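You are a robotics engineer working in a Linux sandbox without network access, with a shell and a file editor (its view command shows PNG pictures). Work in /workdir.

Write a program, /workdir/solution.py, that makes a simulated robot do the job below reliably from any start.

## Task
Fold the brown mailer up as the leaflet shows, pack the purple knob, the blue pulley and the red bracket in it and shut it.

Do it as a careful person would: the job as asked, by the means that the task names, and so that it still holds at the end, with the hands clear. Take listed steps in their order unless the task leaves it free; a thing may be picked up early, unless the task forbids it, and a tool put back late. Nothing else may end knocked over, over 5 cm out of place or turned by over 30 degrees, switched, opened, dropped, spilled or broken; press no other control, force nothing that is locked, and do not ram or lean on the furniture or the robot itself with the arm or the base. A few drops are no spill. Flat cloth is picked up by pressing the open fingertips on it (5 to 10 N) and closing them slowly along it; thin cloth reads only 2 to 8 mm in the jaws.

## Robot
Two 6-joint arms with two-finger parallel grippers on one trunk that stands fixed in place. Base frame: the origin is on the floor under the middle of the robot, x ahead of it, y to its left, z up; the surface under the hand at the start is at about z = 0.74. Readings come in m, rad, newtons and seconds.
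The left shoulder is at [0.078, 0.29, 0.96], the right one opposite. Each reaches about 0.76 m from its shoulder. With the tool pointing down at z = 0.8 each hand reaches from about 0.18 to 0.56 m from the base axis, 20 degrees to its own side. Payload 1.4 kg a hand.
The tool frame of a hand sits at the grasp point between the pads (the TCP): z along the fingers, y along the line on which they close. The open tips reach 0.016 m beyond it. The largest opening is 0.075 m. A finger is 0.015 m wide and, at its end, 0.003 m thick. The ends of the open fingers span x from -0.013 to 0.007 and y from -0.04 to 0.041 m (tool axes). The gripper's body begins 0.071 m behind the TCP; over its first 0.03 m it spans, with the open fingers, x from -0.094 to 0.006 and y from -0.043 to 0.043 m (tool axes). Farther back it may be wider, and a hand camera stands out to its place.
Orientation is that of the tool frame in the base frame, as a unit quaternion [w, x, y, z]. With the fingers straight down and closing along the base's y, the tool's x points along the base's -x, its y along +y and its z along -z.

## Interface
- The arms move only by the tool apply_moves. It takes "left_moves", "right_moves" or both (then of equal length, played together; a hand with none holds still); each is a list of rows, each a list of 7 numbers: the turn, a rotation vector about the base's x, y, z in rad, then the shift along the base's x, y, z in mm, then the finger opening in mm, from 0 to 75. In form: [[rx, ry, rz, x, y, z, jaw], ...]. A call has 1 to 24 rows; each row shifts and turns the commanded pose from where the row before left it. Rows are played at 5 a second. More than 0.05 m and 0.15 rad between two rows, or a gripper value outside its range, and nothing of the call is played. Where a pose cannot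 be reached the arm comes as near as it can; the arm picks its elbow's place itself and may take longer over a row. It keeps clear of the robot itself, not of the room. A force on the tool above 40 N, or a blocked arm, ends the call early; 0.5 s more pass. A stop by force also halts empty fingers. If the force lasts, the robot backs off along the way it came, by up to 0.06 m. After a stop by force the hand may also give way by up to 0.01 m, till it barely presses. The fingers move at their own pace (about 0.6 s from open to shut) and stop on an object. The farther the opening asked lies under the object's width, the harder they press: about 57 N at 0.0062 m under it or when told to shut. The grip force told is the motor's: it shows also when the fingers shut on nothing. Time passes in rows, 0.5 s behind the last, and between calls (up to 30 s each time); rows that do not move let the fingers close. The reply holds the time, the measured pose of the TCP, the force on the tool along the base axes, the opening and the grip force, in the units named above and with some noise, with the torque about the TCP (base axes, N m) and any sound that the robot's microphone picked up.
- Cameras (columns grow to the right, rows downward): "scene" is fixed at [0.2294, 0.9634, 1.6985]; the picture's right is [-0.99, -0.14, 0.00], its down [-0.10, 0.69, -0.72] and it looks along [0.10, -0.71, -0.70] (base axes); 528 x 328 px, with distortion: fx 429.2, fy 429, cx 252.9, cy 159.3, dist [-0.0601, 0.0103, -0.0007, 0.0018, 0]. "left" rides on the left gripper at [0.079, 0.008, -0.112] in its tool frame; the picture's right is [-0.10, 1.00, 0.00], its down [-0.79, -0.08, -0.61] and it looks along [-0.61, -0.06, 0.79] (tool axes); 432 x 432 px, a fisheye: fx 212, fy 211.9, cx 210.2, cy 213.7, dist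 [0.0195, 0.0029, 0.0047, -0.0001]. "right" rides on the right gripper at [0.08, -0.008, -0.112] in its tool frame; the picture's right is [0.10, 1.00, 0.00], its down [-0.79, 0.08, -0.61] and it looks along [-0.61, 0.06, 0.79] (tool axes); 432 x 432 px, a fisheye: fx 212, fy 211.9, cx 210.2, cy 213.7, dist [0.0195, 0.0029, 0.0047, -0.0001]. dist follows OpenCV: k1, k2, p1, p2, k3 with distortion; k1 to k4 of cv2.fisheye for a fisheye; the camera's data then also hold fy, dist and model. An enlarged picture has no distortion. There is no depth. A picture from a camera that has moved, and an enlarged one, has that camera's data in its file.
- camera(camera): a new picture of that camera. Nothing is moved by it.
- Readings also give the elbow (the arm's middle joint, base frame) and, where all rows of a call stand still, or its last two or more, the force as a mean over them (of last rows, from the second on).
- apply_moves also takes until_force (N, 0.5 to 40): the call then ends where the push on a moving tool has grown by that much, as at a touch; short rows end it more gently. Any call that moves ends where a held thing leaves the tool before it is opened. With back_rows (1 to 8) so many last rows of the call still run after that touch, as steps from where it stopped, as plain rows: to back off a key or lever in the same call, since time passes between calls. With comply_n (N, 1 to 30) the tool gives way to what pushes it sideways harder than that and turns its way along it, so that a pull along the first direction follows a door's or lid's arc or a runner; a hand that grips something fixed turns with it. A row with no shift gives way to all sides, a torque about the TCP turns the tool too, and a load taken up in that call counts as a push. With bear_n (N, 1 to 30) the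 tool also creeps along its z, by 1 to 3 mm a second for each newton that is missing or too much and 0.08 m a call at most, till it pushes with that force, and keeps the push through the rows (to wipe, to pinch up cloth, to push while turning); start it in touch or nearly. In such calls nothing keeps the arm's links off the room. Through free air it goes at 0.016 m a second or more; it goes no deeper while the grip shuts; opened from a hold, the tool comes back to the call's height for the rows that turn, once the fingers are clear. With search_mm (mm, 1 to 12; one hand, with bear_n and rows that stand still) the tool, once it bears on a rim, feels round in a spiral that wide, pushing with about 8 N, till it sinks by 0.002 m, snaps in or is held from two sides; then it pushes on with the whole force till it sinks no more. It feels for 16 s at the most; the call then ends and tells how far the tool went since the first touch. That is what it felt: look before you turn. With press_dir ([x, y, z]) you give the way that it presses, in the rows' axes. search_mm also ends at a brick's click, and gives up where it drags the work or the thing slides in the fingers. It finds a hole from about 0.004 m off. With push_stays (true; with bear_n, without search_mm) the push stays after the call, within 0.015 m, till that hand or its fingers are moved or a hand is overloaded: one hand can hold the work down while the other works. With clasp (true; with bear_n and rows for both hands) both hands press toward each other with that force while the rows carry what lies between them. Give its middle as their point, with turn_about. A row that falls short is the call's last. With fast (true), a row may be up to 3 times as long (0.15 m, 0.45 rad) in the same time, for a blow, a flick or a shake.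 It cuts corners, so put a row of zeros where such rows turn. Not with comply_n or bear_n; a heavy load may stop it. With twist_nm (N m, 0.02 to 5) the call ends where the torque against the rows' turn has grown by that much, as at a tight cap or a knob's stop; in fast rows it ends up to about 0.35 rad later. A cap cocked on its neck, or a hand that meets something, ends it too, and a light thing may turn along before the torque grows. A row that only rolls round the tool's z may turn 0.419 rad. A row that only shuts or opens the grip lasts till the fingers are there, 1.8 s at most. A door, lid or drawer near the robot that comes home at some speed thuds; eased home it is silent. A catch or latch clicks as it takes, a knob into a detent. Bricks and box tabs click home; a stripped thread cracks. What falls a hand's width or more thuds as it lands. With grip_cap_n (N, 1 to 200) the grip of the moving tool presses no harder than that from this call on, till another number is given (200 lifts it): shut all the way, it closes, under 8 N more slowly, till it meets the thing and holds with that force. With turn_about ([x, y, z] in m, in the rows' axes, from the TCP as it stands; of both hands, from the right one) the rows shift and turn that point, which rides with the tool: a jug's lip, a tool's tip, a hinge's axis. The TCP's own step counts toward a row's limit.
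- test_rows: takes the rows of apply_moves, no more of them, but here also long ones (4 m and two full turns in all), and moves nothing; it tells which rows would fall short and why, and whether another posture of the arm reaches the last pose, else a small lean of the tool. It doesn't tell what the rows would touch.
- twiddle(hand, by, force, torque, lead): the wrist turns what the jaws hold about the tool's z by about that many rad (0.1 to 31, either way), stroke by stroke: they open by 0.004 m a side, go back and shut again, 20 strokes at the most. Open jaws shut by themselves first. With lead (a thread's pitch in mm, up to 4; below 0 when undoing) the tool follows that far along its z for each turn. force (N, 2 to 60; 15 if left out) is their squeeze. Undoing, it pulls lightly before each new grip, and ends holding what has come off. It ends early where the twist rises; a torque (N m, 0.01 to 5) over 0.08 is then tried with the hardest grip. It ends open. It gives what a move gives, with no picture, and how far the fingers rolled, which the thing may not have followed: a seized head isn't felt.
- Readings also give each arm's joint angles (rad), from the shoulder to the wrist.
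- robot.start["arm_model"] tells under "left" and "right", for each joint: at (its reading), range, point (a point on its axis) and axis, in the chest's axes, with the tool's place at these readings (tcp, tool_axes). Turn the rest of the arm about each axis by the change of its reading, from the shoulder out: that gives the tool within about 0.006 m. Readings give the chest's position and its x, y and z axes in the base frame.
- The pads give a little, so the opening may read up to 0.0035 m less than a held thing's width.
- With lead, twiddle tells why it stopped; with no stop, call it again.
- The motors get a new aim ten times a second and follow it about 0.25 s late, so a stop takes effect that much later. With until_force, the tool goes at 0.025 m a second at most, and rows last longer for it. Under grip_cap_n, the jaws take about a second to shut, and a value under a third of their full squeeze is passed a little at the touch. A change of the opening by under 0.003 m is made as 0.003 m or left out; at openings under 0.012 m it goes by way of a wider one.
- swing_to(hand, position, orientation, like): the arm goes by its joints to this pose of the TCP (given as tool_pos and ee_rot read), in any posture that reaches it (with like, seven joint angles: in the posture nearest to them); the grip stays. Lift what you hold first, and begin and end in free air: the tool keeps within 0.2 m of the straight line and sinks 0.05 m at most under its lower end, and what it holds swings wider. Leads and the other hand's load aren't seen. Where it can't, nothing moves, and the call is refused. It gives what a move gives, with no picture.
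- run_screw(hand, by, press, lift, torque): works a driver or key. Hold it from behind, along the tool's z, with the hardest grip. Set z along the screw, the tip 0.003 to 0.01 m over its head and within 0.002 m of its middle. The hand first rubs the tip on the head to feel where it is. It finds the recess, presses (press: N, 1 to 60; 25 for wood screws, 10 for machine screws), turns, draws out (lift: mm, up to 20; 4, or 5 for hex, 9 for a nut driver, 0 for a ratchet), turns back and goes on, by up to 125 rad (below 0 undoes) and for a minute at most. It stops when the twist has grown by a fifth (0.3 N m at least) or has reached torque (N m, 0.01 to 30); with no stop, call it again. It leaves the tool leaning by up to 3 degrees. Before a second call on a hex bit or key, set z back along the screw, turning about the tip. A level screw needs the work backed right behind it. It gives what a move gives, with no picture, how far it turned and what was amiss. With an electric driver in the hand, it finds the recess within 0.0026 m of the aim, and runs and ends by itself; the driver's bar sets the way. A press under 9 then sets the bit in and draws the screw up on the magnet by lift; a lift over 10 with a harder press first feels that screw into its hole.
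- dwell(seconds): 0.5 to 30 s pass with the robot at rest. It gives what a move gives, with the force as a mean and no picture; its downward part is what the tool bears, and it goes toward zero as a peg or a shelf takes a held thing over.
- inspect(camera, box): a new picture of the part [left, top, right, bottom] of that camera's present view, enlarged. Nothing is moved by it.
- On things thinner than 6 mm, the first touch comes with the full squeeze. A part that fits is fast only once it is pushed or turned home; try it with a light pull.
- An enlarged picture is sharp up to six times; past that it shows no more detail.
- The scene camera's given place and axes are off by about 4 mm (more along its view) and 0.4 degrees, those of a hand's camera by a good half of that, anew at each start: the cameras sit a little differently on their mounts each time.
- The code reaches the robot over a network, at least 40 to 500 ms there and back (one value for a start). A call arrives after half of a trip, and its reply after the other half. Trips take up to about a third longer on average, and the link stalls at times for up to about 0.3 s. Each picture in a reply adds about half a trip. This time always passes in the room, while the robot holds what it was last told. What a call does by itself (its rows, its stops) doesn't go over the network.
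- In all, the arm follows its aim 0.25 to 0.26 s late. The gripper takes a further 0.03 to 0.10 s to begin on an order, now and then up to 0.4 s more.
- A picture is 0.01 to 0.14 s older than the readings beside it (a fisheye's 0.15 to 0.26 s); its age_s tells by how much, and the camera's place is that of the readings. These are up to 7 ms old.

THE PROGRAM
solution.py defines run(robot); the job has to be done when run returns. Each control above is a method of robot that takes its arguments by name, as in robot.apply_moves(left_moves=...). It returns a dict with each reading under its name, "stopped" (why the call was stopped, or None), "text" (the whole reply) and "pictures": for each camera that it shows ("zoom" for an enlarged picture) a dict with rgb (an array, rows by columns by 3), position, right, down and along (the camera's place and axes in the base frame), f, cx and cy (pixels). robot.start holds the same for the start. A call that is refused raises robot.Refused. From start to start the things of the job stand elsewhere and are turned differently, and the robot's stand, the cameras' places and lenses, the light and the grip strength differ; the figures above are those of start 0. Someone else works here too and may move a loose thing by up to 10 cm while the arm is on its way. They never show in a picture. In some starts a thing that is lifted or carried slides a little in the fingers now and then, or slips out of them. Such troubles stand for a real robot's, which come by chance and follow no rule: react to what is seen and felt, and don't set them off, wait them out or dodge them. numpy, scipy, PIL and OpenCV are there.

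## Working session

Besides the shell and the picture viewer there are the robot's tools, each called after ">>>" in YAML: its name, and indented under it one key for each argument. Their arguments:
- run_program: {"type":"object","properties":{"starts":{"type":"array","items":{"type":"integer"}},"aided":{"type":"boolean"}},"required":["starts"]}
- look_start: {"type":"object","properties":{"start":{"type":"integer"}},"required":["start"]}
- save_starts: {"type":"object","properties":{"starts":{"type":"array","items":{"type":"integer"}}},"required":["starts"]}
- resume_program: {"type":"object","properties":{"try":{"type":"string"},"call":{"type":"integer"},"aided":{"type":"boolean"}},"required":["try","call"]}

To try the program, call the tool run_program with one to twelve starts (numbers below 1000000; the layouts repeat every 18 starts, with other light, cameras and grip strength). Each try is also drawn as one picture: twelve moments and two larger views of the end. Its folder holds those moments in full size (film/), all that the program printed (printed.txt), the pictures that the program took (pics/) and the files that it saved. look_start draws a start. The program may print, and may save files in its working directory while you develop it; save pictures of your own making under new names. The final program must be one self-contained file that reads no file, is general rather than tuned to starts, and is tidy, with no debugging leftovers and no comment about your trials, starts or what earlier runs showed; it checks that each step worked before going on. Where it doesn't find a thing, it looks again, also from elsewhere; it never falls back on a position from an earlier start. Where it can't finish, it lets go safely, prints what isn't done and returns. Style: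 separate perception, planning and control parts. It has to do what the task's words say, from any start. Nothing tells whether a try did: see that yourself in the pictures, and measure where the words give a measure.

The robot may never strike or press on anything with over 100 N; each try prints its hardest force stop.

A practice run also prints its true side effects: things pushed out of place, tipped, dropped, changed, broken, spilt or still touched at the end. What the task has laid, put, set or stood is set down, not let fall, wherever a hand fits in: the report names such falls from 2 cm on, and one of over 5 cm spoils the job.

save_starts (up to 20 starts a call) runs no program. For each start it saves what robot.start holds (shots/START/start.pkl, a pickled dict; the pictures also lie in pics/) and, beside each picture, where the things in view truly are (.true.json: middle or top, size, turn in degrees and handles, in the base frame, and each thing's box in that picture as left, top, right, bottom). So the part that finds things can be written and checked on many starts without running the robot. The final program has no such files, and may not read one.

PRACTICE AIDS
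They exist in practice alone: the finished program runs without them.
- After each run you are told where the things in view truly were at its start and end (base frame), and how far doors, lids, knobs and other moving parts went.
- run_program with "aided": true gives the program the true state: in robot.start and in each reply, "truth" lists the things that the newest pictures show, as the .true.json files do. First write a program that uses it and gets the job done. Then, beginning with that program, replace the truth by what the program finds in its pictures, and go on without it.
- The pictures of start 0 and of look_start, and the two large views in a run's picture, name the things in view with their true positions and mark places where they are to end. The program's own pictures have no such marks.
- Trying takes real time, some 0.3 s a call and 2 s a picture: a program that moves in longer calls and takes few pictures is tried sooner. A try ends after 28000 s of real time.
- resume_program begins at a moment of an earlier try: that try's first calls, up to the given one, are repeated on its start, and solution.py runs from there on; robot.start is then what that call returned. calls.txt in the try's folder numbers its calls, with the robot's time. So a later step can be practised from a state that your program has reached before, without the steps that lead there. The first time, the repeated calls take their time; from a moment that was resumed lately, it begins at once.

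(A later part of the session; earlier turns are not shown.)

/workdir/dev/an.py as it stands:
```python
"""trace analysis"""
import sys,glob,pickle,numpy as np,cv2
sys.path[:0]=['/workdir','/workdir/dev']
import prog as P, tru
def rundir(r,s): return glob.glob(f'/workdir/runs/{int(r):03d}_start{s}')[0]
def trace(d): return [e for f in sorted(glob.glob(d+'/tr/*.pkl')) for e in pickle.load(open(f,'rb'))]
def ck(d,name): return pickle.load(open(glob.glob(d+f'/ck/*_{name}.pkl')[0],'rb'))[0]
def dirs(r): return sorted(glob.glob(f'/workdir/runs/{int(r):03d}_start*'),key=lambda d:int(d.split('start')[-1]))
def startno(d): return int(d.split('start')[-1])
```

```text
truly, at the end (base frame, m): crank middle [0.507, -0.003, 0.766], turned 134.0 degrees; spool pinion middle [0.546, 0.057, 0.774], turned -45.0 degrees; spacer tube middle [0.57, -0.066, 0.763], turned -45.0 degrees; crank gear middle [0.595, 0.007, 0.783], turned -45.0 degrees; bearing plate middle [0.524, -0.142, 0.744], turned -45.0 degrees; gear holder middle [0.575, -0.02, 0.747], turned -45.0 degrees; spacer tube middle [0.607, -0.103, 0.763], turned -45.0 degrees; double gear middle [0.653, -0.051, 0.774], turned -45.0 degrees
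truly, parts that move: brown mailer left outer wall turns from 90 (shut) to 0 (open) degrees: 0 at the start, 0 to 90 on the way, 89.6 at the end; brown mailer right inner wall turns from 90 (shut) to 0 (open) degrees: 0 at the start, 0 to 108.2 on the way, 97.6 at the end; brown mailer left wall top turns from 90 (shut) to 0 (open) degrees: 0 at the start, 0 to 98.1 on the way, 80.7 at the end; brown mailer left back ear turns from 90 (shut) to 0 (open) degrees: 0 at the start, -33.2 to 166.4 on the way, 89.6 at the end; brown mailer right wall top turns from 90 (shut) to 0 (open) degrees: 0 at the start, 0 to 99.1 on the way, 81.6 at the end; brown mailer back wall turns from 90 (shut) to 0 (open) degrees: -0 at the start, -0 to 149.3 on the way, 89.5 at the end; brown mailer left inner wall turns from 90 (shut) to 0 (open) degrees: 0 at the start, 0 to 110.6 on the way, 98.5 at the end; brown mailer right front ear turns from 90 (shut) to 0 (open) degrees: -0 at the start, -0 to 162.4 on the way, 89.5 at the end
While folding the second side: stopped in row 8 (left hand): the arm was blocked; the commanded pose is now the measured one
While shutting the lid: a wing has met the top of its wall
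While shutting the lid: the mailer is not to be made out
While shutting the lid: the mailer is not to be made out
While shutting the lid: the left hand missed the front wall: it closed to 0.0 mm
While recovering: the mailer is not to be made out
Not done: shutting the lid
t 957.8 calls 584 cpu 77

start 200: the program ran to its end; ended at 902 s after 625 calls; force stops 0; side effects: none; picture: runs/084_start200/film.png
truly, at the start (base frame, m): brown mailer middle [0.334, -0.041, 0.741], turned -107.0 degrees; purple knob middle [0.512, 0.137, 0.75], turned -25.0 degrees; brown mailer inside top [0.337, -0.042, 0.743], turned -107.0 degrees; blue pulley middle [0.494, -0.355, 0.75], turned 173.0 degrees; red bracket middle [0.346, -0.38, 0.75], turned 149.0 degrees; brown mailer right inner wall middle [0.276, -0.224, 0.741], turned to 0.0 degrees (shut 90.0, open 0.0); brown mailer right wall top middle [0.286, -0.193, 0.741], turned to 0.0 degrees (shut 90.0, open 0.0); extruder cover middle [0.503, 0.495, 0.81], turned -90.0 degrees; brown mailer right outer wall middle [0.296, -0.162, 0.741], turned to 0.0 degrees (shut 90.0, open 0.0); brown mailer right back ear middle [0.382, -0.184, 0.741], turned to 0.0 degrees (shut 90.0, open 0.0); red hex driver middle [0.535, 0.284, 0.818], turned -90.0 degrees; stripped gearwheel middle [0.521, 0.376, 0.763], turned -90.0 degrees; extruder body middle [0.503, 0.495, 0.776], turned -90.0 degrees; brown mailer right front ear middle [0.212, -0.131, 0.741], turned to -0.0 degrees (shut 90.0, open 0.0); tool stand middle [0.503, 0.33, 0.763], turned -90.0 degrees; brown mailer right lid wing middle [0.474, -0.198, 0.741], turned to 0.0 degrees (shut 90.0, open 0.0)
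truly, at the end (base frame, m): brown mailer middle [0.421, -0.08, 0.741], turned -114.0 degrees; purple knob middle [0.421, -0.075, 0.753], turned -73.0 degrees; brown mailer inside top [0.425, -0.082, 0.743], turned -114.0 degrees; blue pulley middle [0.383, -0.107, 0.753], turned 167.0 degrees; red bracket middle [0.416, -0.024, 0.753], turned 163.0 degrees; brown mailer tuck flap middle [0.364, -0.055, 0.858], turned to 53.0 degrees (shut 90.0, open 0.0); brown mailer right lid wing middle [0.384, -0.157, 0.816], turned to 93.6 degrees (shut 90.0, open 0.0); brown mailer right wall top middle [0.383, -0.167, 0.8], turned to 83.6 degrees (shut 90.0, open 0.0); brown mailer left lid wing middle [0.454, 0.0, 0.816], turned to 91.4 degrees (shut 90.0, open 0.0); brown mailer left wall top middle [0.46, 0.007, 0.8], turned to 80.6 degrees (shut 90.0, open 0.0); brown mailer lid middle [0.431, -0.085, 0.833], turned to 54.7 degrees (shut 90.0, open 0.0); brown mailer right outer wall middle [0.381, -0.17, 0.771], turned to 89.6 degrees (shut 90.0, open 0.0); brown mailer right inner wall middle [0.384, -0.164, 0.772], turned to 95.7 degrees (shut 90.0, open 0.0); brown mailer left outer wall middle [0.461, 0.01, 0.771], turned to 89.6 degrees (shut 90.0, open 0.0); brown mailer front wall middle [0.366, -0.055, 0.77], turned to 90.9 degrees (shut 90.0, open 0.0); brown mailer back wall middle [0.477, -0.105, 0.771], turned to 91.2 degrees (shut 90.0, open 0.0)
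truly, parts that move: brown mailer right inner wall turns from 90 (shut) to 0 (open) degrees: 0 at the start, -0.5 to 111.4 on the way, 95.7 at the end; brown mailer right wall top turns from 90 (shut) to 0 (open) degrees: 0 at the start, -0.7 to 98.3 on the way, 83.6 at the end; brown mailer right outer wall turns from 90 (shut) to 0 (open) degrees: 0 at the start, 0 to 90.4 on the way, 89.6 at the end; brown mailer right back ear turns from 90 (shut) to 0 (open) degrees: 0 at the start, -42.3 to 157.3 on the way, 89.6 at the end; brown mailer right front ear turns from 90 (shut) to 0 (open) degrees: -0 at the start, -0 to 167.5 on the way, 89.6 at the end; brown mailer right lid wing turns from 90 (shut) to 0 (open) degrees: 0 at the start, -21.4 to 158.8 on the way, 93.6 at the end; brown mailer left wall top turns from 90 (shut) to 0 (open) degrees: 0 at the start, 0 to 98.6 on the way, 80.6 at the end; brown mailer left inner wall turns from 90 (shut) to 0 (open) degrees: 0 at the start, 0 to 110.8 on the way, 98.6 at the end
While shutting the lid: the lid does not stay shut
While shutting the lid: the lid does not stay shut
While shutting the lid: the lid does not stay shut
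While shutting the lid: the lid does not stay shut
Not done: shutting the lid
t 901.7 calls 625 cpu 50

start 201: the program ran to its end; ended at 915 s after 569 calls; force stops 0; side effects: none; picture: runs/084_start201/film.png
truly, at the start (base frame, m): brown mailer middle [0.389, 0.052, 0.741], turned -107.0 degrees; purple knob middle [0.637, 0.262, 0.75], turned 110.0 degrees; brown mailer inside top [0.393, 0.051, 0.743], turned -107.0 degrees; blue pulley middle [0.462, -0.197, 0.75], turned -128.0 degrees; red bracket middle [0.375, -0.237, 0.75], turned -28.0 degrees; brown mailer right inner wall middle [0.334, -0.132, 0.741], turned to 0.0 degrees (shut 90.0, open 0.0); brown mailer right wall top middle [0.344, -0.101, 0.741], turned to 0.0 degrees (shut 90.0, open 0.0); brown mailer right outer wall middle [0.353, -0.07, 0.741], turned to 0.0 degrees (shut 90.0, open 0.0); brown mailer right back ear middle [0.44, -0.091, 0.741], turned to 0.0 degrees (shut 90.0, open 0.0); brown mailer front wall middle [0.303, 0.078, 0.741], turned to 0.0 degrees (shut 90.0, open 0.0); brown mailer left front ear middle [0.339, 0.195, 0.741], turned to -0.0 degrees (shut 90.0, open 0.0); brown mailer right front ear middle [0.269, -0.04, 0.741], turned to -0.0 degrees (shut 90.0, open 0.0); brown mailer left outer wall middle [0.426, 0.174, 0.741], turned to 0.0 degrees (shut 90.0, open 0.0); brown mailer right lid wing middle [0.532, -0.104, 0.741], turned to 0.0 degrees (shut 90.0, open 0.0); brown mailer left wall top middle [0.435, 0.205, 0.741], turned to 0.0 degrees (shut 90.0, open 0.0); crank middle [0.456, -0.36, 0.766], turned 90.0 degrees
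truly, at the end (base frame, m): brown mailer middle [0.403, -0.04, 0.741], turned -121.0 degrees; purple knob middle [0.401, -0.04, 0.753], turned 47.0 degrees; brown mailer inside top [0.407, -0.042, 0.743], turned -121.0 degrees; blue pulley middle [0.356, -0.064, 0.753], turned -153.0 degrees; red bracket middle [0.413, 0.01, 0.753], turned -116.0 degrees; brown mailer tuck flap middle [0.349, -0.008, 0.861], turned to 48.1 degrees (shut 90.0, open 0.0); brown mailer right lid wing middle [0.358, -0.113, 0.816], turned to 93.2 degrees (shut 90.0, open 0.0); brown mailer right wall top middle [0.355, -0.122, 0.8], turned to 82.9 degrees (shut 90.0, open 0.0); brown mailer left lid wing middle [0.445, 0.035, 0.816], turned to 91.3 degrees (shut 90.0, open 0.0); brown mailer lid middle [0.413, -0.046, 0.833], turned to 54.8 degrees (shut 90.0, open 0.0); brown mailer left wall top middle [0.452, 0.042, 0.8], turned to 80.7 degrees (shut 90.0, open 0.0); brown mailer right outer wall middle [0.353, -0.125, 0.771], turned to 89.6 degrees (shut 90.0, open 0.0); brown mailer right inner wall middle [0.356, -0.119, 0.772], turned to 96.4 degrees (shut 90.0, open 0.0); brown mailer left outer wall middle [0.453, 0.044, 0.771], turned to 89.6 degrees (shut 90.0, open 0.0); brown mailer front wall middle [0.35, -0.009, 0.77], turned to 90.6 degrees (shut 90.0, open 0.0); brown mailer back wall middle [0.456, -0.071, 0.771], turned to 90.9 degrees (shut 90.0, open 0.0)
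truly, parts that move: brown mailer right inner wall turns from 90 (shut) to 0 (open) degrees: 0 at the start, -0.1 to 111.5 on the way, 96.4 at the end; brown mailer right wall top turns from 90 (shut) to 0 (open) degrees: 0 at the start, -0.3 to 99 on the way, 82.9 at the end; brown mailer right outer wall turns from 90 (shut) to 0 (open) degrees: 0 at the start, 0 to 90.4 on the way, 89.6 at the end; brown mailer right back ear turns from 90 (shut) to 0 (open) degrees: 0 at the start, -31.5 to 157.6 on the way, 89.6 at the end; brown mailer front wall turns from 90 (shut) to 0 (open) degrees: 0 at the start, 0 to 91.3 on the way, 90.6 at the end; brown mailer left front ear turns from 90 (shut) to 0 (open) degrees: -0 at the start, -0 to 162.4 on the way, 89.6 at the end; brown mailer right front ear turns from 90 (shut) to 0 (open) degrees: -0 at the start, -0 to 172 on the way, 89.8 at the end; brown mailer left outer wall turns from 90 (shut) to 0 (open) degrees: 0 at the start, 0 to 90.5 on the way, 89.6 at the end
While shutting the lid: the lid does not stay shut
While shutting the lid: the lid does not stay shut
While shutting the lid: the lid does not stay shut
While shutting the lid: the lid does not stay shut
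Not done: shutting the lid
t 914.4 calls 569 cpu 45

start 215: the program ran to its end; ended at 870 s after 607 calls; force stops 0; side effects: none; picture: runs/084_start215/film.png
truly, at the start (base frame, m): brown mailer middle [0.374, -0.089, 0.741], turned -88.0 degrees; purple knob middle [0.559, 0.2, 0.75], turned -150.0 degrees; brown mailer inside top [0.378, -0.089, 0.743], turned -88.0 degrees; blue pulley middle [0.263, -0.311, 0.75], turned 73.0 degrees; red bracket middle [0.521, -0.28, 0.75], turned 109.0 degrees; brown mailer right inner wall middle [0.379, -0.281, 0.741], turned to 0.0 degrees (shut 90.0, open 0.0); brown mailer right wall top middle [0.378, -0.249, 0.741], turned to 0.0 degrees (shut 90.0, open 0.0); brown mailer right outer wall middle [0.377, -0.217, 0.741], turned to 0.0 degrees (shut 90.0, open 0.0); brown mailer right front ear middle [0.288, -0.214, 0.741], turned to -0.0 degrees (shut 90.0, open 0.0); crank middle [0.406, -0.41, 0.766], turned 90.0 degrees; brown mailer left front ear middle [0.281, 0.03, 0.741], turned to -0.0 degrees (shut 90.0, open 0.0); spool pinion middle [0.476, -0.396, 0.774], turned -90.0 degrees; brown mailer right back ear middle [0.466, -0.209, 0.741], turned to 0.0 degrees (shut 90.0, open 0.0); brown mailer left wall top middle [0.369, 0.07, 0.741], turned to 0.0 degrees (shut 90.0, open 0.0); brown mailer left outer wall middle [0.37, 0.038, 0.741], turned to 0.0 degrees (shut 90.0, open 0.0); brown mailer left inner wall middle [0.368, 0.102, 0.741], turned to 0.0 degrees (shut 90.0, open 0.0)
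truly, at the end (base frame, m): brown mailer middle [0.454, -0.015, 0.741], turned -77.0 degrees; purple knob middle [0.461, -0.022, 0.753], turned -159.0 degrees; brown mailer inside top [0.458, -0.014, 0.743], turned -77.0 degrees; blue pulley middle [0.435, -0.07, 0.753], turned 176.0 degrees; red bracket middle [0.418, 0.028, 0.753], turned 106.0 degrees; brown mailer left lid wing middle [0.433, 0.068, 0.816], turned to 95.2 degrees (shut 90.0, open 0.0); brown mailer tuck flap middle [0.392, -0.029, 0.86], turned to 49.9 degrees (shut 90.0, open 0.0); brown mailer right lid wing middle [0.472, -0.1, 0.816], turned to 89.4 degrees (shut 90.0, open 0.0); brown mailer left wall top middle [0.433, 0.078, 0.8], turned to 83.2 degrees (shut 90.0, open 0.0); brown mailer right wall top middle [0.476, -0.107, 0.8], turned to 80.6 degrees (shut 90.0, open 0.0); brown mailer lid middle [0.465, -0.012, 0.833], turned to 54.7 degrees (shut 90.0, open 0.0); brown mailer left outer wall middle [0.432, 0.081, 0.771], turned to 89.6 degrees (shut 90.0, open 0.0); brown mailer right outer wall middle [0.476, -0.111, 0.771], turned to 89.6 degrees (shut 90.0, open 0.0); brown mailer front wall middle [0.395, -0.028, 0.77], turned to 90.9 degrees (shut 90.0, open 0.0); red hex driver middle [0.535, 0.334, 0.818], turned -90.0 degrees; spool pinion middle [0.476, -0.396, 0.774], turned -90.0 degrees
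truly, parts that move: brown mailer right inner wall turns from 90 (shut) to 0 (open) degrees: 0 at the start, 0 to 112.2 on the way, 98.6 at the end; brown mailer right wall top turns from 90 (shut) to 0 (open) degrees: 0 at the start, 0 to 98.2 on the way, 80.6 at the end; brown mailer right outer wall turns from 90 (shut) to 0 (open) degrees: 0 at the start, 0 to 90.4 on the way, 89.6 at the end; brown mailer right front ear turns from 90 (shut) to 0 (open) degrees: -0 at the start, -1.5 to 156.5 on the way, 89.6 at the end; brown mailer left front ear turns from 90 (shut) to 0 (open) degrees: -0 at the start, -0 to 165.6 on the way, 89.6 at the end; brown mailer right back ear turns from 90 (shut) to 0 (open) degrees: 0 at the start, -33.4 to 168.4 on the way, 89.6 at the end; brown mailer left wall top turns from 90 (shut) to 0 (open) degrees: 0 at the start, 0 to 98.4 on the way, 83.2 at the end; brown mailer left outer wall turns from 90 (shut) to 0 (open) degrees: 0 at the start, 0 to 90.4 on the way, 89.6 at the end
While shutting the lid: the lid does not stay shut
While shutting the lid: the lid does not stay shut
While shutting the lid: the lid does not stay shut
While shutting the lid: the lid does not stay shut
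Not done: shutting the lid
t 869.9 calls 607 cpu 46

start 202: the program ran to its end; ended at 868 s after 565 calls; force stops 0; side effects: none; picture: runs/084_start202/film.png
truly, at the start (base frame, m): brown mailer middle [0.32, -0.01, 0.741], turned -71.0 degrees; purple knob middle [0.521, 0.238, 0.75], turned -118.0 degrees; brown mailer inside top [0.324, -0.009, 0.743], turned -71.0 degrees; blue pulley middle [0.534, -0.234, 0.75], turned 15.0 degrees; red bracket middle [0.287, -0.295, 0.75], turned 56.0 degrees; brown mailer left outer wall middle [0.278, 0.11, 0.741], turned to 0.0 degrees (shut 90.0, open 0.0); brown mailer right inner wall middle [0.383, -0.191, 0.741], turned to 0.0 degrees (shut 90.0, open 0.0); brown mailer left wall top middle [0.267, 0.141, 0.741], turned to 0.0 degrees (shut 90.0, open 0.0); brown mailer left back ear middle [0.364, 0.135, 0.741], turned to 0.0 degrees (shut 90.0, open 0.0); spool pinion middle [0.426, -0.346, 0.774], turned -90.0 degrees; brown mailer right wall top middle [0.373, -0.161, 0.741], turned to 0.0 degrees (shut 90.0, open 0.0); brown mailer left inner wall middle [0.257, 0.171, 0.741], turned to 0.0 degrees (shut 90.0, open 0.0); crank middle [0.356, -0.36, 0.766], turned 90.0 degrees; brown mailer right outer wall middle [0.362, -0.13, 0.741], turned to 0.0 degrees (shut 90.0, open 0.0); brown mailer left front ear middle [0.195, 0.076, 0.741], turned to -0.0 degrees (shut 90.0, open 0.0); brown mailer right front ear middle [0.276, -0.155, 0.741], turned to -0.0 degrees (shut 90.0, open 0.0)
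truly, at the end (base frame, m): brown mailer middle [0.431, -0.027, 0.741], turned -121.0 degrees; purple knob middle [0.431, -0.027, 0.753], turned -166.0 degrees; brown mailer inside top [0.435, -0.03, 0.743], turned -121.0 degrees; blue pulley middle [0.388, -0.055, 0.753], turned -16.0 degrees; red bracket middle [0.439, 0.022, 0.753], turned -29.0 degrees; brown mailer tuck flap middle [0.377, 0.005, 0.859], turned to 51.4 degrees (shut 90.0, open 0.0); brown mailer right lid wing middle [0.385, -0.099, 0.816], turned to 94.1 degrees (shut 90.0, open 0.0); brown mailer right wall top middle [0.382, -0.109, 0.8], turned to 82.9 degrees (shut 90.0, open 0.0); brown mailer left lid wing middle [0.474, 0.047, 0.816], turned to 92.5 degrees (shut 90.0, open 0.0); brown mailer lid middle [0.44, -0.033, 0.833], turned to 54.6 degrees (shut 90.0, open 0.0); brown mailer left wall top middle [0.481, 0.054, 0.8], turned to 80.8 degrees (shut 90.0, open 0.0); brown mailer right outer wall middle [0.38, -0.112, 0.771], turned to 89.6 degrees (shut 90.0, open 0.0); brown mailer right inner wall middle [0.384, -0.106, 0.772], turned to 96.3 degrees (shut 90.0, open 0.0); brown mailer left front ear middle [0.452, 0.071, 0.769], turned to 89.6 degrees (shut 90.0, open 0.0); brown mailer left outer wall middle [0.482, 0.057, 0.771], turned to 89.6 degrees (shut 90.0, open 0.0); brown mailer front wall middle [0.379, 0.004, 0.77], turned to 90.8 degrees (shut 90.0, open 0.0)
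truly, parts that move: brown mailer left outer wall turns from 90 (shut) to 0 (open) degrees: 0 at the start, 0 to 90.5 on the way, 89.6 at the end; brown mailer right inner wall turns from 90 (shut) to 0 (open) degrees: 0 at the start, 0 to 107.4 on the way, 96.3 at the end; brown mailer left wall top turns from 90 (shut) to 0 (open) degrees: 0 at the start, 0 to 99 on the way, 80.8 at the end; brown mailer left back ear turns from 90 (shut) to 0 (open) degrees: 0 at the start, -31.7 to 165.6 on the way, 89.5 at the end; brown mailer right wall top turns from 90 (shut) to 0 (open) degrees: 0 at the start, 0 to 98.4 on the way, 82.9 at the end; brown mailer left inner wall turns from 90 (shut) to 0 (open) degrees: 0 at the start, 0 to 110.9 on the way, 98.5 at the end; brown mailer right outer wall turns from 90 (shut) to 0 (open) degrees: 0 at the start, 0 to 90.4 on the way, 89.6 at the end; brown mailer left front ear turns from 90 (shut) to 0 (open) degrees: -0 at the start, -0.4 to 163.2 on the way, 89.6 at the end
While shutting the lid: the lid does not stay shut
While shutting the lid: the lid does not stay shut
While shutting the lid: the lid does not stay shut
While shutting the lid: the lid does not stay shut
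Not done: shutting the lid
t 867.0 calls 565 cpu 44

start 209: the program ran to its end; ended at 893 s after 629 calls; force stops 0; side effects: none; picture: runs/084_start209/film.png
truly, at the start (base frame, m): brown mailer middle [0.253, -0.044, 0.741], turned -98.0 degrees; purple knob middle [0.511, 0.213, 0.75], turned 32.0 degrees; brown mailer inside top [0.257, -0.045, 0.743], turned -98.0 degrees; blue pulley middle [0.536, -0.252, 0.75], turned -135.0 degrees; red bracket middle [0.425, -0.301, 0.75], turned -179.0 degrees; bearing plate middle [0.27, -0.52, 0.744], turned -90.0 degrees; brown mailer left outer wall middle [0.272, 0.082, 0.741], turned to 0.0 degrees (shut 90.0, open 0.0); brown mailer left wall top middle [0.277, 0.114, 0.741], turned to 0.0 degrees (shut 90.0, open 0.0); spacer tube middle [0.356, -0.5, 0.763], turned -90.0 degrees; brown mailer left back ear middle [0.359, 0.064, 0.741], turned to 0.0 degrees (shut 90.0, open 0.0); brown mailer left inner wall middle [0.281, 0.146, 0.741], turned to 0.0 degrees (shut 90.0, open 0.0); spacer tube middle [0.356, -0.552, 0.763], turned -90.0 degrees; brown mailer left front ear middle [0.183, 0.09, 0.741], turned to -0.0 degrees (shut 90.0, open 0.0); crank middle [0.356, -0.41, 0.766], turned 90.0 degrees; brown mailer back wall middle [0.343, -0.057, 0.741], turned to -0.0 degrees (shut 90.0, open 0.0); brown mailer front wall middle [0.164, -0.031, 0.741], turned to 0.0 degrees (shut 90.0, open 0.0)
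truly, at the end (base frame, m): brown mailer middle [0.413, -0.008, 0.741], turned -59.0 degrees; purple knob middle [0.408, -0.019, 0.753], turned -19.0 degrees; brown mailer inside top [0.416, -0.006, 0.743], turned -59.0 degrees; blue pulley middle [0.408, -0.068, 0.753], turned -109.0 degrees; red bracket middle [0.371, 0.018, 0.753], turned -149.0 degrees; brown mailer tuck flap middle [0.358, -0.04, 0.859], turned to 51.3 degrees (shut 90.0, open 0.0); brown mailer left lid wing middle [0.367, 0.064, 0.816], turned to 94.5 degrees (shut 90.0, open 0.0); brown mailer left wall top middle [0.364, 0.074, 0.8], turned to 84.1 degrees (shut 90.0, open 0.0); brown mailer right lid wing middle [0.455, -0.083, 0.816], turned to 92.1 degrees (shut 90.0, open 0.0); brown mailer lid middle [0.422, -0.003, 0.833], turned to 54.6 degrees (shut 90.0, open 0.0); brown mailer right wall top middle [0.462, -0.09, 0.8], turned to 80.7 degrees (shut 90.0, open 0.0); brown mailer left outer wall middle [0.362, 0.077, 0.771], turned to 89.6 degrees (shut 90.0, open 0.0); brown mailer left inner wall middle [0.366, 0.071, 0.772], turned to 95.1 degrees (shut 90.0, open 0.0); brown mailer right outer wall middle [0.463, -0.093, 0.771], turned to 89.6 degrees (shut 90.0, open 0.0); brown mailer front wall middle [0.36, -0.039, 0.77], turned to 90.8 degrees (shut 90.0, open 0.0); brown mailer back wall middle [0.465, 0.023, 0.771], turned to 91.3 degrees (shut 90.0, open 0.0)
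truly, parts that move: brown mailer left outer wall turns from 90 (shut) to 0 (open) degrees: 0 at the start, 0 to 90.4 on the way, 89.6 at the end; brown mailer left wall top turns from 90 (shut) to 0 (open) degrees: 0 at the start, 0 to 98.2 on the way, 84.1 at the end; brown mailer left back ear turns from 90 (shut) to 0 (open) degrees: 0 at the start, -39.5 to 154.1 on the way, 89.6 at the end; brown mailer left inner wall turns from 90 (shut) to 0 (open) degrees: 0 at the start, 0 to 110.5 on the way, 95.1 at the end; brown mailer left front ear turns from 90 (shut) to 0 (open) degrees: -0 at the start, -0 to 165 on the way, 89.6 at the end; brown mailer back wall turns from 90 (shut) to 0 (open) degrees: -0 at the start, -0 to 150.9 on the way, 91.3 at the end; brown mailer front wall turns from 90 (shut) to 0 (open) degrees: 0 at the start, 0 to 91.3 on the way, 90.8 at the end; brown mailer right back ear turns from 90 (shut) to 0 (open) degrees: 0 at the start, -39.5 to 162.3 on the way, 89.6 at the end
While shutting the lid: the lid does not stay shut
While shutting the lid: the lid does not stay shut
While shutting the lid: the lid does not stay shut
While shutting the lid: the lid does not stay shut
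Not done: shutting the lid
t 892.8 calls 629 cpu 46

start 206: the program ran to its end; ended at 440 s after 346 calls; force stops 0; side effects: none; picture: runs/084_start206/film.png
truly, at the start (base frame, m): brown mailer middle [0.262, -0.045, 0.741], turned -78.0 degrees; purple knob middle [0.536, 0.225, 0.75], turned -166.0 degrees; brown mailer inside top [0.266, -0.044, 0.743], turned -78.0 degrees; blue pulley middle [0.521, -0.147, 0.75], turned -118.0 degrees; red bracket middle [0.489, -0.226, 0.75], turned -36.0 degrees; brown mailer right back ear middle [0.376, -0.145, 0.741], turned to 0.0 degrees (shut 90.0, open 0.0); brown mailer right wall top middle [0.297, -0.201, 0.741], turned to 0.0 degrees (shut 90.0, open 0.0); brown mailer right outer wall middle [0.29, -0.17, 0.741], turned to 0.0 degrees (shut 90.0, open 0.0); brown mailer right inner wall middle [0.303, -0.232, 0.741], turned to 0.0 degrees (shut 90.0, open 0.0); brown mailer right lid wing middle [0.462, -0.112, 0.741], turned to 0.0 degrees (shut 90.0, open 0.0); brown mailer left back ear middle [0.323, 0.094, 0.741], turned to 0.0 degrees (shut 90.0, open 0.0); brown mailer back wall middle [0.351, -0.025, 0.741], turned to -0.0 degrees (shut 90.0, open 0.0); spool pinion middle [0.426, -0.346, 0.774], turned -90.0 degrees; brown mailer right front ear middle [0.201, -0.184, 0.741], turned to -0.0 degrees (shut 90.0, open 0.0); crank middle [0.356, -0.36, 0.766], turned 90.0 degrees; brown mailer left wall top middle [0.228, 0.111, 0.741], turned to 0.0 degrees (shut 90.0, open 0.0)
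truly, at the end (base frame, m): brown mailer middle [0.416, 0.012, 0.741], turned -93.0 degrees; purple knob middle [0.555, 0.235, 0.75], turned -167.0 degrees; brown mailer inside top [0.42, 0.012, 0.743], turned -93.0 degrees; blue pulley middle [0.58, -0.243, 0.75], turned -138.0 degrees; red bracket middle [0.539, -0.326, 0.75], turned -18.0 degrees; brown mailer right lid wing middle [0.481, -0.099, 0.86], turned to -0.2 degrees (shut 90.0, open 0.0); brown mailer left lid wing middle [0.491, 0.117, 0.86], turned to 0.0 degrees (shut 90.0, open 0.0); brown mailer tuck flap middle [0.492, 0.009, 0.944], turned to 0.0 degrees (shut 90.0, open 0.0); brown mailer right inner wall middle [0.41, -0.122, 0.799], turned to 23.9 degrees (shut 90.0, open 0.0); brown mailer right front ear middle [0.354, -0.079, 0.78], turned to 92.3 degrees (shut 90.0, open 0.0); brown mailer right wall top middle [0.409, -0.137, 0.771], turned to 71.6 degrees (shut 90.0, open 0.0); brown mailer left front ear middle [0.343, 0.138, 0.763], turned to 0.3 degrees (shut 90.0, open 0.0); brown mailer lid middle [0.486, 0.009, 0.859], turned to 0.1 degrees (shut 90.0, open 0.0); brown mailer right back ear middle [0.448, -0.084, 0.771], turned to 91.7 degrees (shut 90.0, open 0.0); brown mailer right outer wall middle [0.41, -0.112, 0.755], turned to 26.9 degrees (shut 90.0, open 0.0); brown mailer left outer wall middle [0.421, 0.139, 0.742], turned to 0.1 degrees (shut 90.0, open 0.0)
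truly, parts that move: brown mailer right back ear turns from 90 (shut) to 0 (open) degrees: 0 at the start, -32 to 155.1 on the way, 91.7 at the end; brown mailer right wall top turns from 90 (shut) to 0 (open) degrees: 0 at the start, -1.1 to 125.4 on the way, 71.6 at the end; brown mailer right outer wall turns from 90 (shut) to 0 (open) degrees: 0 at the start, 0 to 90.4 on the way, 26.9 at the end; brown mailer right inner wall turns from 90 (shut) to 0 (open) degrees: 0 at the start, -0.8 to 52 on the way, 23.9 at the end; brown mailer right lid wing turns from 90 (shut) to 0 (open) degrees: 0 at the start, -20.4 to 35.4 on the way, -0.2 at the end; brown mailer left back ear turns from 90 (shut) to 0 (open) degrees: 0 at the start, -32 to 0.1 on the way, -11.4 at the end; brown mailer back wall turns from 90 (shut) to 0 (open) degrees: -0 at the start, -0 to 149 on the way, 88.8 at the end; brown mailer right front ear turns from 90 (shut) to 0 (open) degrees: -0 at the start, -0 to 164.6 on the way, 92.3 at the end
While folding the first side: the right inner wall does not turn down
While folding the first side: the right inner wall does not turn down
While folding the first side: the right inner wall does not turn down
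While folding the first side: the right inner wall does not turn down
Not done: folding the first side; folding the second side; packing the parts; shutting the lid
t 439.7 calls 346 cpu 43

start 207: the program ran to its end; ended at 533 s after 356 calls; force stops 0; side effects: none; picture: runs/084_start207/film.png
truly, at the start (base frame, m): brown mailer middle [0.329, 0.055, 0.741], turned -113.0 degrees; purple knob middle [0.509, 0.237, 0.75], turned 167.0 degrees; brown mailer inside top [0.333, 0.053, 0.743], turned -113.0 degrees; blue pulley middle [0.555, -0.232, 0.75], turned -51.0 degrees; red bracket middle [0.389, -0.203, 0.75], turned 54.0 degrees; spacer tube middle [0.406, -0.452, 0.763], turned -90.0 degrees; bearing plate middle [0.32, -0.42, 0.744], turned -90.0 degrees; gearbox base middle [0.435, -0.62, 0.778], turned -90.0 degrees; spacer tube middle [0.406, -0.4, 0.763], turned -90.0 degrees; double gear middle [0.476, -0.448, 0.774], turned -90.0 degrees; brown mailer front wall middle [0.246, 0.091, 0.741], turned to 0.0 degrees (shut 90.0, open 0.0); brown mailer left front ear middle [0.296, 0.203, 0.741], turned to -0.0 degrees (shut 90.0, open 0.0); crank gear middle [0.476, -0.366, 0.783], turned -90.0 degrees; gear holder middle [0.443, -0.371, 0.747], turned -90.0 degrees; brown mailer left outer wall middle [0.38, 0.172, 0.741], turned to 0.0 degrees (shut 90.0, open 0.0); brown mailer right front ear middle [0.199, -0.022, 0.741], turned to -0.0 degrees (shut 90.0, open 0.0)
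truly, at the end (base frame, m): brown mailer middle [0.401, 0.087, 0.741], turned -95.0 degrees; purple knob middle [0.571, 0.279, 0.75], turned -176.0 degrees; brown mailer inside top [0.405, 0.087, 0.743], turned -95.0 degrees; blue pulley middle [0.592, -0.216, 0.75], turned -168.0 degrees; red bracket middle [0.284, -0.283, 0.75], turned 13.0 degrees; brown mailer right lid wing middle [0.454, -0.027, 0.861], turned to 0.1 degrees (shut 90.0, open 0.0); brown mailer left lid wing middle [0.474, 0.189, 0.861], turned to -0.6 degrees (shut 90.0, open 0.0); brown mailer right inner wall middle [0.391, -0.029, 0.814], turned to 27.6 degrees (shut 90.0, open 0.0); brown mailer tuck flap middle [0.465, 0.081, 0.945], turned to 0.0 degrees (shut 90.0, open 0.0); brown mailer left wall top middle [0.41, 0.182, 0.8], turned to 82.4 degrees (shut 90.0, open 0.0); brown mailer right wall top middle [0.389, -0.048, 0.789], turned to 52.7 degrees (shut 90.0, open 0.0); brown mailer lid middle [0.464, 0.081, 0.859], turned to 0.3 degrees (shut 90.0, open 0.0); brown mailer right front ear middle [0.358, -0.006, 0.77], turned to 86.5 degrees (shut 90.0, open 0.0); brown mailer left outer wall middle [0.41, 0.185, 0.771], turned to 89.6 degrees (shut 90.0, open 0.0); brown mailer left inner wall middle [0.41, 0.178, 0.772], turned to 96.8 degrees (shut 90.0, open 0.0); brown mailer right outer wall middle [0.39, -0.03, 0.764], turned to 49.3 degrees (shut 90.0, open 0.0)
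truly, parts that move: brown mailer front wall turns from 90 (shut) to 0 (open) degrees: 0 at the start, 0 to 89.4 on the way, 89.2 at the end; brown mailer left front ear turns from 90 (shut) to 0 (open) degrees: -0 at the start, -0 to 169.9 on the way, 89.5 at the end; brown mailer left outer wall turns from 90 (shut) to 0 (open) degrees: 0 at the start, 0 to 90.4 on the way, 89.6 at the end; brown mailer right front ear turns from 90 (shut) to 0 (open) degrees: -0 at the start, -0 to 164.2 on the way, 86.5 at the end; brown mailer right back ear turns from 90 (shut) to 0 (open) degrees: 0 at the start, -21.3 to 161.6 on the way, 94.2 at the end; brown mailer left wall top turns from 90 (shut) to 0 (open) degrees: 0 at the start, 0 to 98.3 on the way, 82.4 at the end; brown mailer left inner wall turns from 90 (shut) to 0 (open) degrees: 0 at the start, 0 to 111.8 on the way, 96.8 at the end; brown mailer right outer wall turns from 90 (shut) to 0 (open) degrees: 0 at the start, -0.7 to 90.5 on the way, 49.3 at the end
While folding the second side: the right inner wall does not turn down
While folding the second side: the right inner wall does not turn down
While folding the second side: the right inner wall does not turn down
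While folding the second side: the right inner wall does not turn down
Not done: folding the second side; packing the parts; shutting the lid
t 532.0 calls 356 cpu 41

start 281749: the program ran to its end; ended at 904 s after 609 calls; force stops 0; side effects: none; picture: runs/084_start281749/film.png
truly, at the start (base frame, m): brown mailer middle [0.369, -0.002, 0.741], turned -97.0 degrees; purple knob middle [0.638, 0.151, 0.75], turned -125.0 degrees; brown mailer inside top [0.373, -0.003, 0.743], turned -97.0 degrees; blue pulley middle [0.572, -0.274, 0.75], turned 41.0 degrees; red bracket middle [0.464, -0.272, 0.75], turned 70.0 degrees; brown mailer right inner wall middle [0.346, -0.192, 0.741], turned to 0.0 degrees (shut 90.0, open 0.0); brown mailer front wall middle [0.28, 0.009, 0.741], turned to 0.0 degrees (shut 90.0, open 0.0); brown mailer left front ear middle [0.296, 0.13, 0.741], turned to -0.0 degrees (shut 90.0, open 0.0); brown mailer right wall top middle [0.35, -0.161, 0.741], turned to 0.0 degrees (shut 90.0, open 0.0); brown mailer right outer wall middle [0.353, -0.129, 0.741], turned to 0.0 degrees (shut 90.0, open 0.0); brown mailer right front ear middle [0.266, -0.113, 0.741], turned to -0.0 degrees (shut 90.0, open 0.0); brown mailer left outer wall middle [0.385, 0.124, 0.741], turned to 0.0 degrees (shut 90.0, open 0.0); brown mailer left wall top middle [0.389, 0.157, 0.741], turned to 0.0 degrees (shut 90.0, open 0.0); brown mailer right back ear middle [0.443, -0.134, 0.741], turned to 0.0 degrees (shut 90.0, open 0.0); crank middle [0.456, -0.36, 0.766], turned 90.0 degrees; brown mailer left inner wall middle [0.393, 0.188, 0.741], turned to 0.0 degrees (shut 90.0, open 0.0)
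truly, at the end (base frame, m): brown mailer middle [0.364, -0.056, 0.741], turned -112.0 degrees; purple knob middle [0.364, -0.062, 0.753], turned -128.0 degrees; brown mailer inside top [0.368, -0.058, 0.743], turned -112.0 degrees; blue pulley middle [0.33, -0.094, 0.753], turned 37.0 degrees; red bracket middle [0.363, -0.005, 0.753], turned 72.0 degrees; brown mailer tuck flap middle [0.345, -0.048, 0.893], turned to 83.8 degrees (shut 90.0, open 0.0); brown mailer right lid wing middle [0.344, -0.14, 0.842], turned to 93.2 degrees (shut 90.0, open 0.0); brown mailer lid middle [0.394, -0.068, 0.852], turned to 30.1 degrees (shut 90.0, open 0.0); brown mailer right wall top middle [0.328, -0.144, 0.8], turned to 81.0 degrees (shut 90.0, open 0.0); brown mailer left lid wing middle [0.409, 0.017, 0.842], turned to 96.4 degrees (shut 90.0, open 0.0); brown mailer right inner wall middle [0.33, -0.141, 0.772], turned to 98.2 degrees (shut 90.0, open 0.0); brown mailer right outer wall middle [0.327, -0.147, 0.771], turned to 89.6 degrees (shut 90.0, open 0.0); brown mailer left wall top middle [0.401, 0.032, 0.8], turned to 83.0 degrees (shut 90.0, open 0.0); brown mailer left outer wall middle [0.402, 0.035, 0.771], turned to 89.6 degrees (shut 90.0, open 0.0); brown mailer left inner wall middle [0.399, 0.028, 0.772], turned to 96.3 degrees (shut 90.0, open 0.0); brown mailer front wall middle [0.307, -0.033, 0.77], turned to 89.8 degrees (shut 90.0, open 0.0)
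truly, parts that move: brown mailer right inner wall turns from 90 (shut) to 0 (open) degrees: 0 at the start, 0 to 112.4 on the way, 98.2 at the end; brown mailer front wall turns from 90 (shut) to 0 (open) degrees: 0 at the start, 0 to 91.3 on the way, 89.8 at the end; brown mailer left front ear turns from 90 (shut) to 0 (open) degrees: -0 at the start, -0 to 167.3 on the way, 89.5 at the end; brown mailer right wall top turns from 90 (shut) to 0 (open) degrees: 0 at the start, 0 to 98.4 on the way, 81 at the end; brown mailer right outer wall turns from 90 (shut) to 0 (open) degrees: 0 at the start, -0.5 to 90.5 on the way, 89.6 at the end; brown mailer right front ear turns from 90 (shut) to 0 (open) degrees: -0 at the start, -0.3 to 167.9 on the way, 89.5 at the end; brown mailer left outer wall turns from 90 (shut) to 0 (open) degrees: 0 at the start, 0 to 90.4 on the way, 89.6 at the end; brown mailer left wall top turns from 90 (shut) to 0 (open) degrees: 0 at the start, 0 to 98.3 on the way, 83 at the end
While shutting the lid: a wing has met the top of its wall
While shutting the lid: a wing has met the top of its wall
While shutting the lid: the left hand missed the front wall: it closed to 0.0 mm
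While shutting the lid: the left hand missed the front wall: it closed to 0.0 mm
Not done: shutting the lid
t 903.5 calls 609 cpu 58

start 495030: the program ran to its end; ended at 754 s after 475 calls; force stops 0; side effects: none; picture: runs/084_start495030/film.png
truly, at the start (base frame, m): brown mailer middle [0.355, -0.009, 0.741], turned -53.0 degrees; purple knob middle [0.619, 0.214, 0.75], turned -129.0 degrees; brown mailer inside top [0.358, -0.007, 0.743], turned -53.0 degrees; blue pulley middle [0.28, -0.224, 0.75], turned 66.0 degrees; red bracket middle [0.534, -0.237, 0.75], turned -96.0 degrees; brown mailer right front ear middle [0.356, -0.16, 0.741], turned to -0.0 degrees (shut 90.0, open 0.0); crank middle [0.356, -0.36, 0.766], turned 90.0 degrees; spool pinion middle [0.426, -0.346, 0.774], turned -90.0 degrees; brown mailer right wall top middle [0.45, -0.137, 0.741], turned to 0.0 degrees (shut 90.0, open 0.0); brown mailer right outer wall middle [0.431, -0.111, 0.741], turned to 0.0 degrees (shut 90.0, open 0.0); brown mailer right inner wall middle [0.469, -0.163, 0.741], turned to 0.0 degrees (shut 90.0, open 0.0); brown mailer left outer wall middle [0.279, 0.093, 0.741], turned to 0.0 degrees (shut 90.0, open 0.0); brown mailer left wall top middle [0.26, 0.119, 0.741], turned to 0.0 degrees (shut 90.0, open 0.0); brown mailer front wall middle [0.283, -0.063, 0.741], turned to 0.0 degrees (shut 90.0, open 0.0); brown mailer left inner wall middle [0.241, 0.145, 0.741], turned to 0.0 degrees (shut 90.0, open 0.0); brown mailer left front ear middle [0.21, 0.036, 0.741], turned to -0.0 degrees (shut 90.0, open 0.0)
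truly, at the end (base frame, m): brown mailer left wall top middle [0.352, 0.087, 0.8], turned to 80.5 degrees (shut 90.0, open 0.0); brown mailer right wall top middle [0.366, -0.102, 0.8], turned to 82.5 degrees (shut 90.0, open 0.0); brown mailer left lid wing middle [0.352, 0.078, 0.776], turned to 92.3 degrees (shut 90.0, open 0.0); brown mailer left inner wall middle [0.352, 0.084, 0.772], turned to 98.7 degrees (shut 90.0, open 0.0); brown mailer left outer wall middle [0.352, 0.091, 0.771], turned to 89.6 degrees (shut 90.0, open 0.0); brown mailer right lid wing middle [0.365, -0.093, 0.776], turned to 92.2 degrees (shut 90.0, open 0.0); brown mailer right outer wall middle [0.366, -0.106, 0.771], turned to 89.6 degrees (shut 90.0, open 0.0); brown mailer right inner wall middle [0.366, -0.099, 0.772], turned to 96.7 degrees (shut 90.0, open 0.0); brown mailer lid middle [0.359, -0.007, 0.797], turned to 90.8 degrees (shut 90.0, open 0.0); brown mailer front wall middle [0.297, -0.012, 0.77], turned to 89.1 degrees (shut 90.0, open 0.0); brown mailer tuck flap middle [0.3, -0.012, 0.769], turned to 88.7 degrees (shut 90.0, open 0.0); brown mailer back wall middle [0.42, -0.003, 0.771], turned to 91.3 degrees (shut 90.0, open 0.0); crank middle [0.356, -0.36, 0.766], turned 90.0 degrees; spool pinion middle [0.426, -0.346, 0.774], turned -90.0 degrees; red hex driver middle [0.485, 0.384, 0.818], turned -90.0 degrees; crank gear middle [0.426, -0.416, 0.783], turned -90.0 degrees
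truly, parts that move: brown mailer right front ear turns from 90 (shut) to 0 (open) degrees: -0 at the start, -0 to 164.5 on the way, 89.5 at the end; brown mailer right wall top turns from 90 (shut) to 0 (open) degrees: 0 at the start, 0 to 98.6 on the way, 82.5 at the end; brown mailer right outer wall turns from 90 (shut) to 0 (open) degrees: 0 at the start, 0 to 90.4 on the way, 89.6 at the end; brown mailer right inner wall turns from 90 (shut) to 0 (open) degrees: 0 at the start, 0 to 111.1 on the way, 96.7 at the end; brown mailer left outer wall turns from 90 (shut) to 0 (open) degrees: 0 at the start, 0 to 90.4 on the way, 89.6 at the end; brown mailer left wall top turns from 90 (shut) to 0 (open) degrees: 0 at the start, 0 to 98.7 on the way, 80.5 at the end; brown mailer front wall turns from 90 (shut) to 0 (open) degrees: 0 at the start, 0 to 89.8 on the way, 89.1 at the end; brown mailer left inner wall turns from 90 (shut) to 0 (open) degrees: 0 at the start, 0 to 111 on the way, 98.7 at the end
t 753.5 calls 475 cpu 27
```

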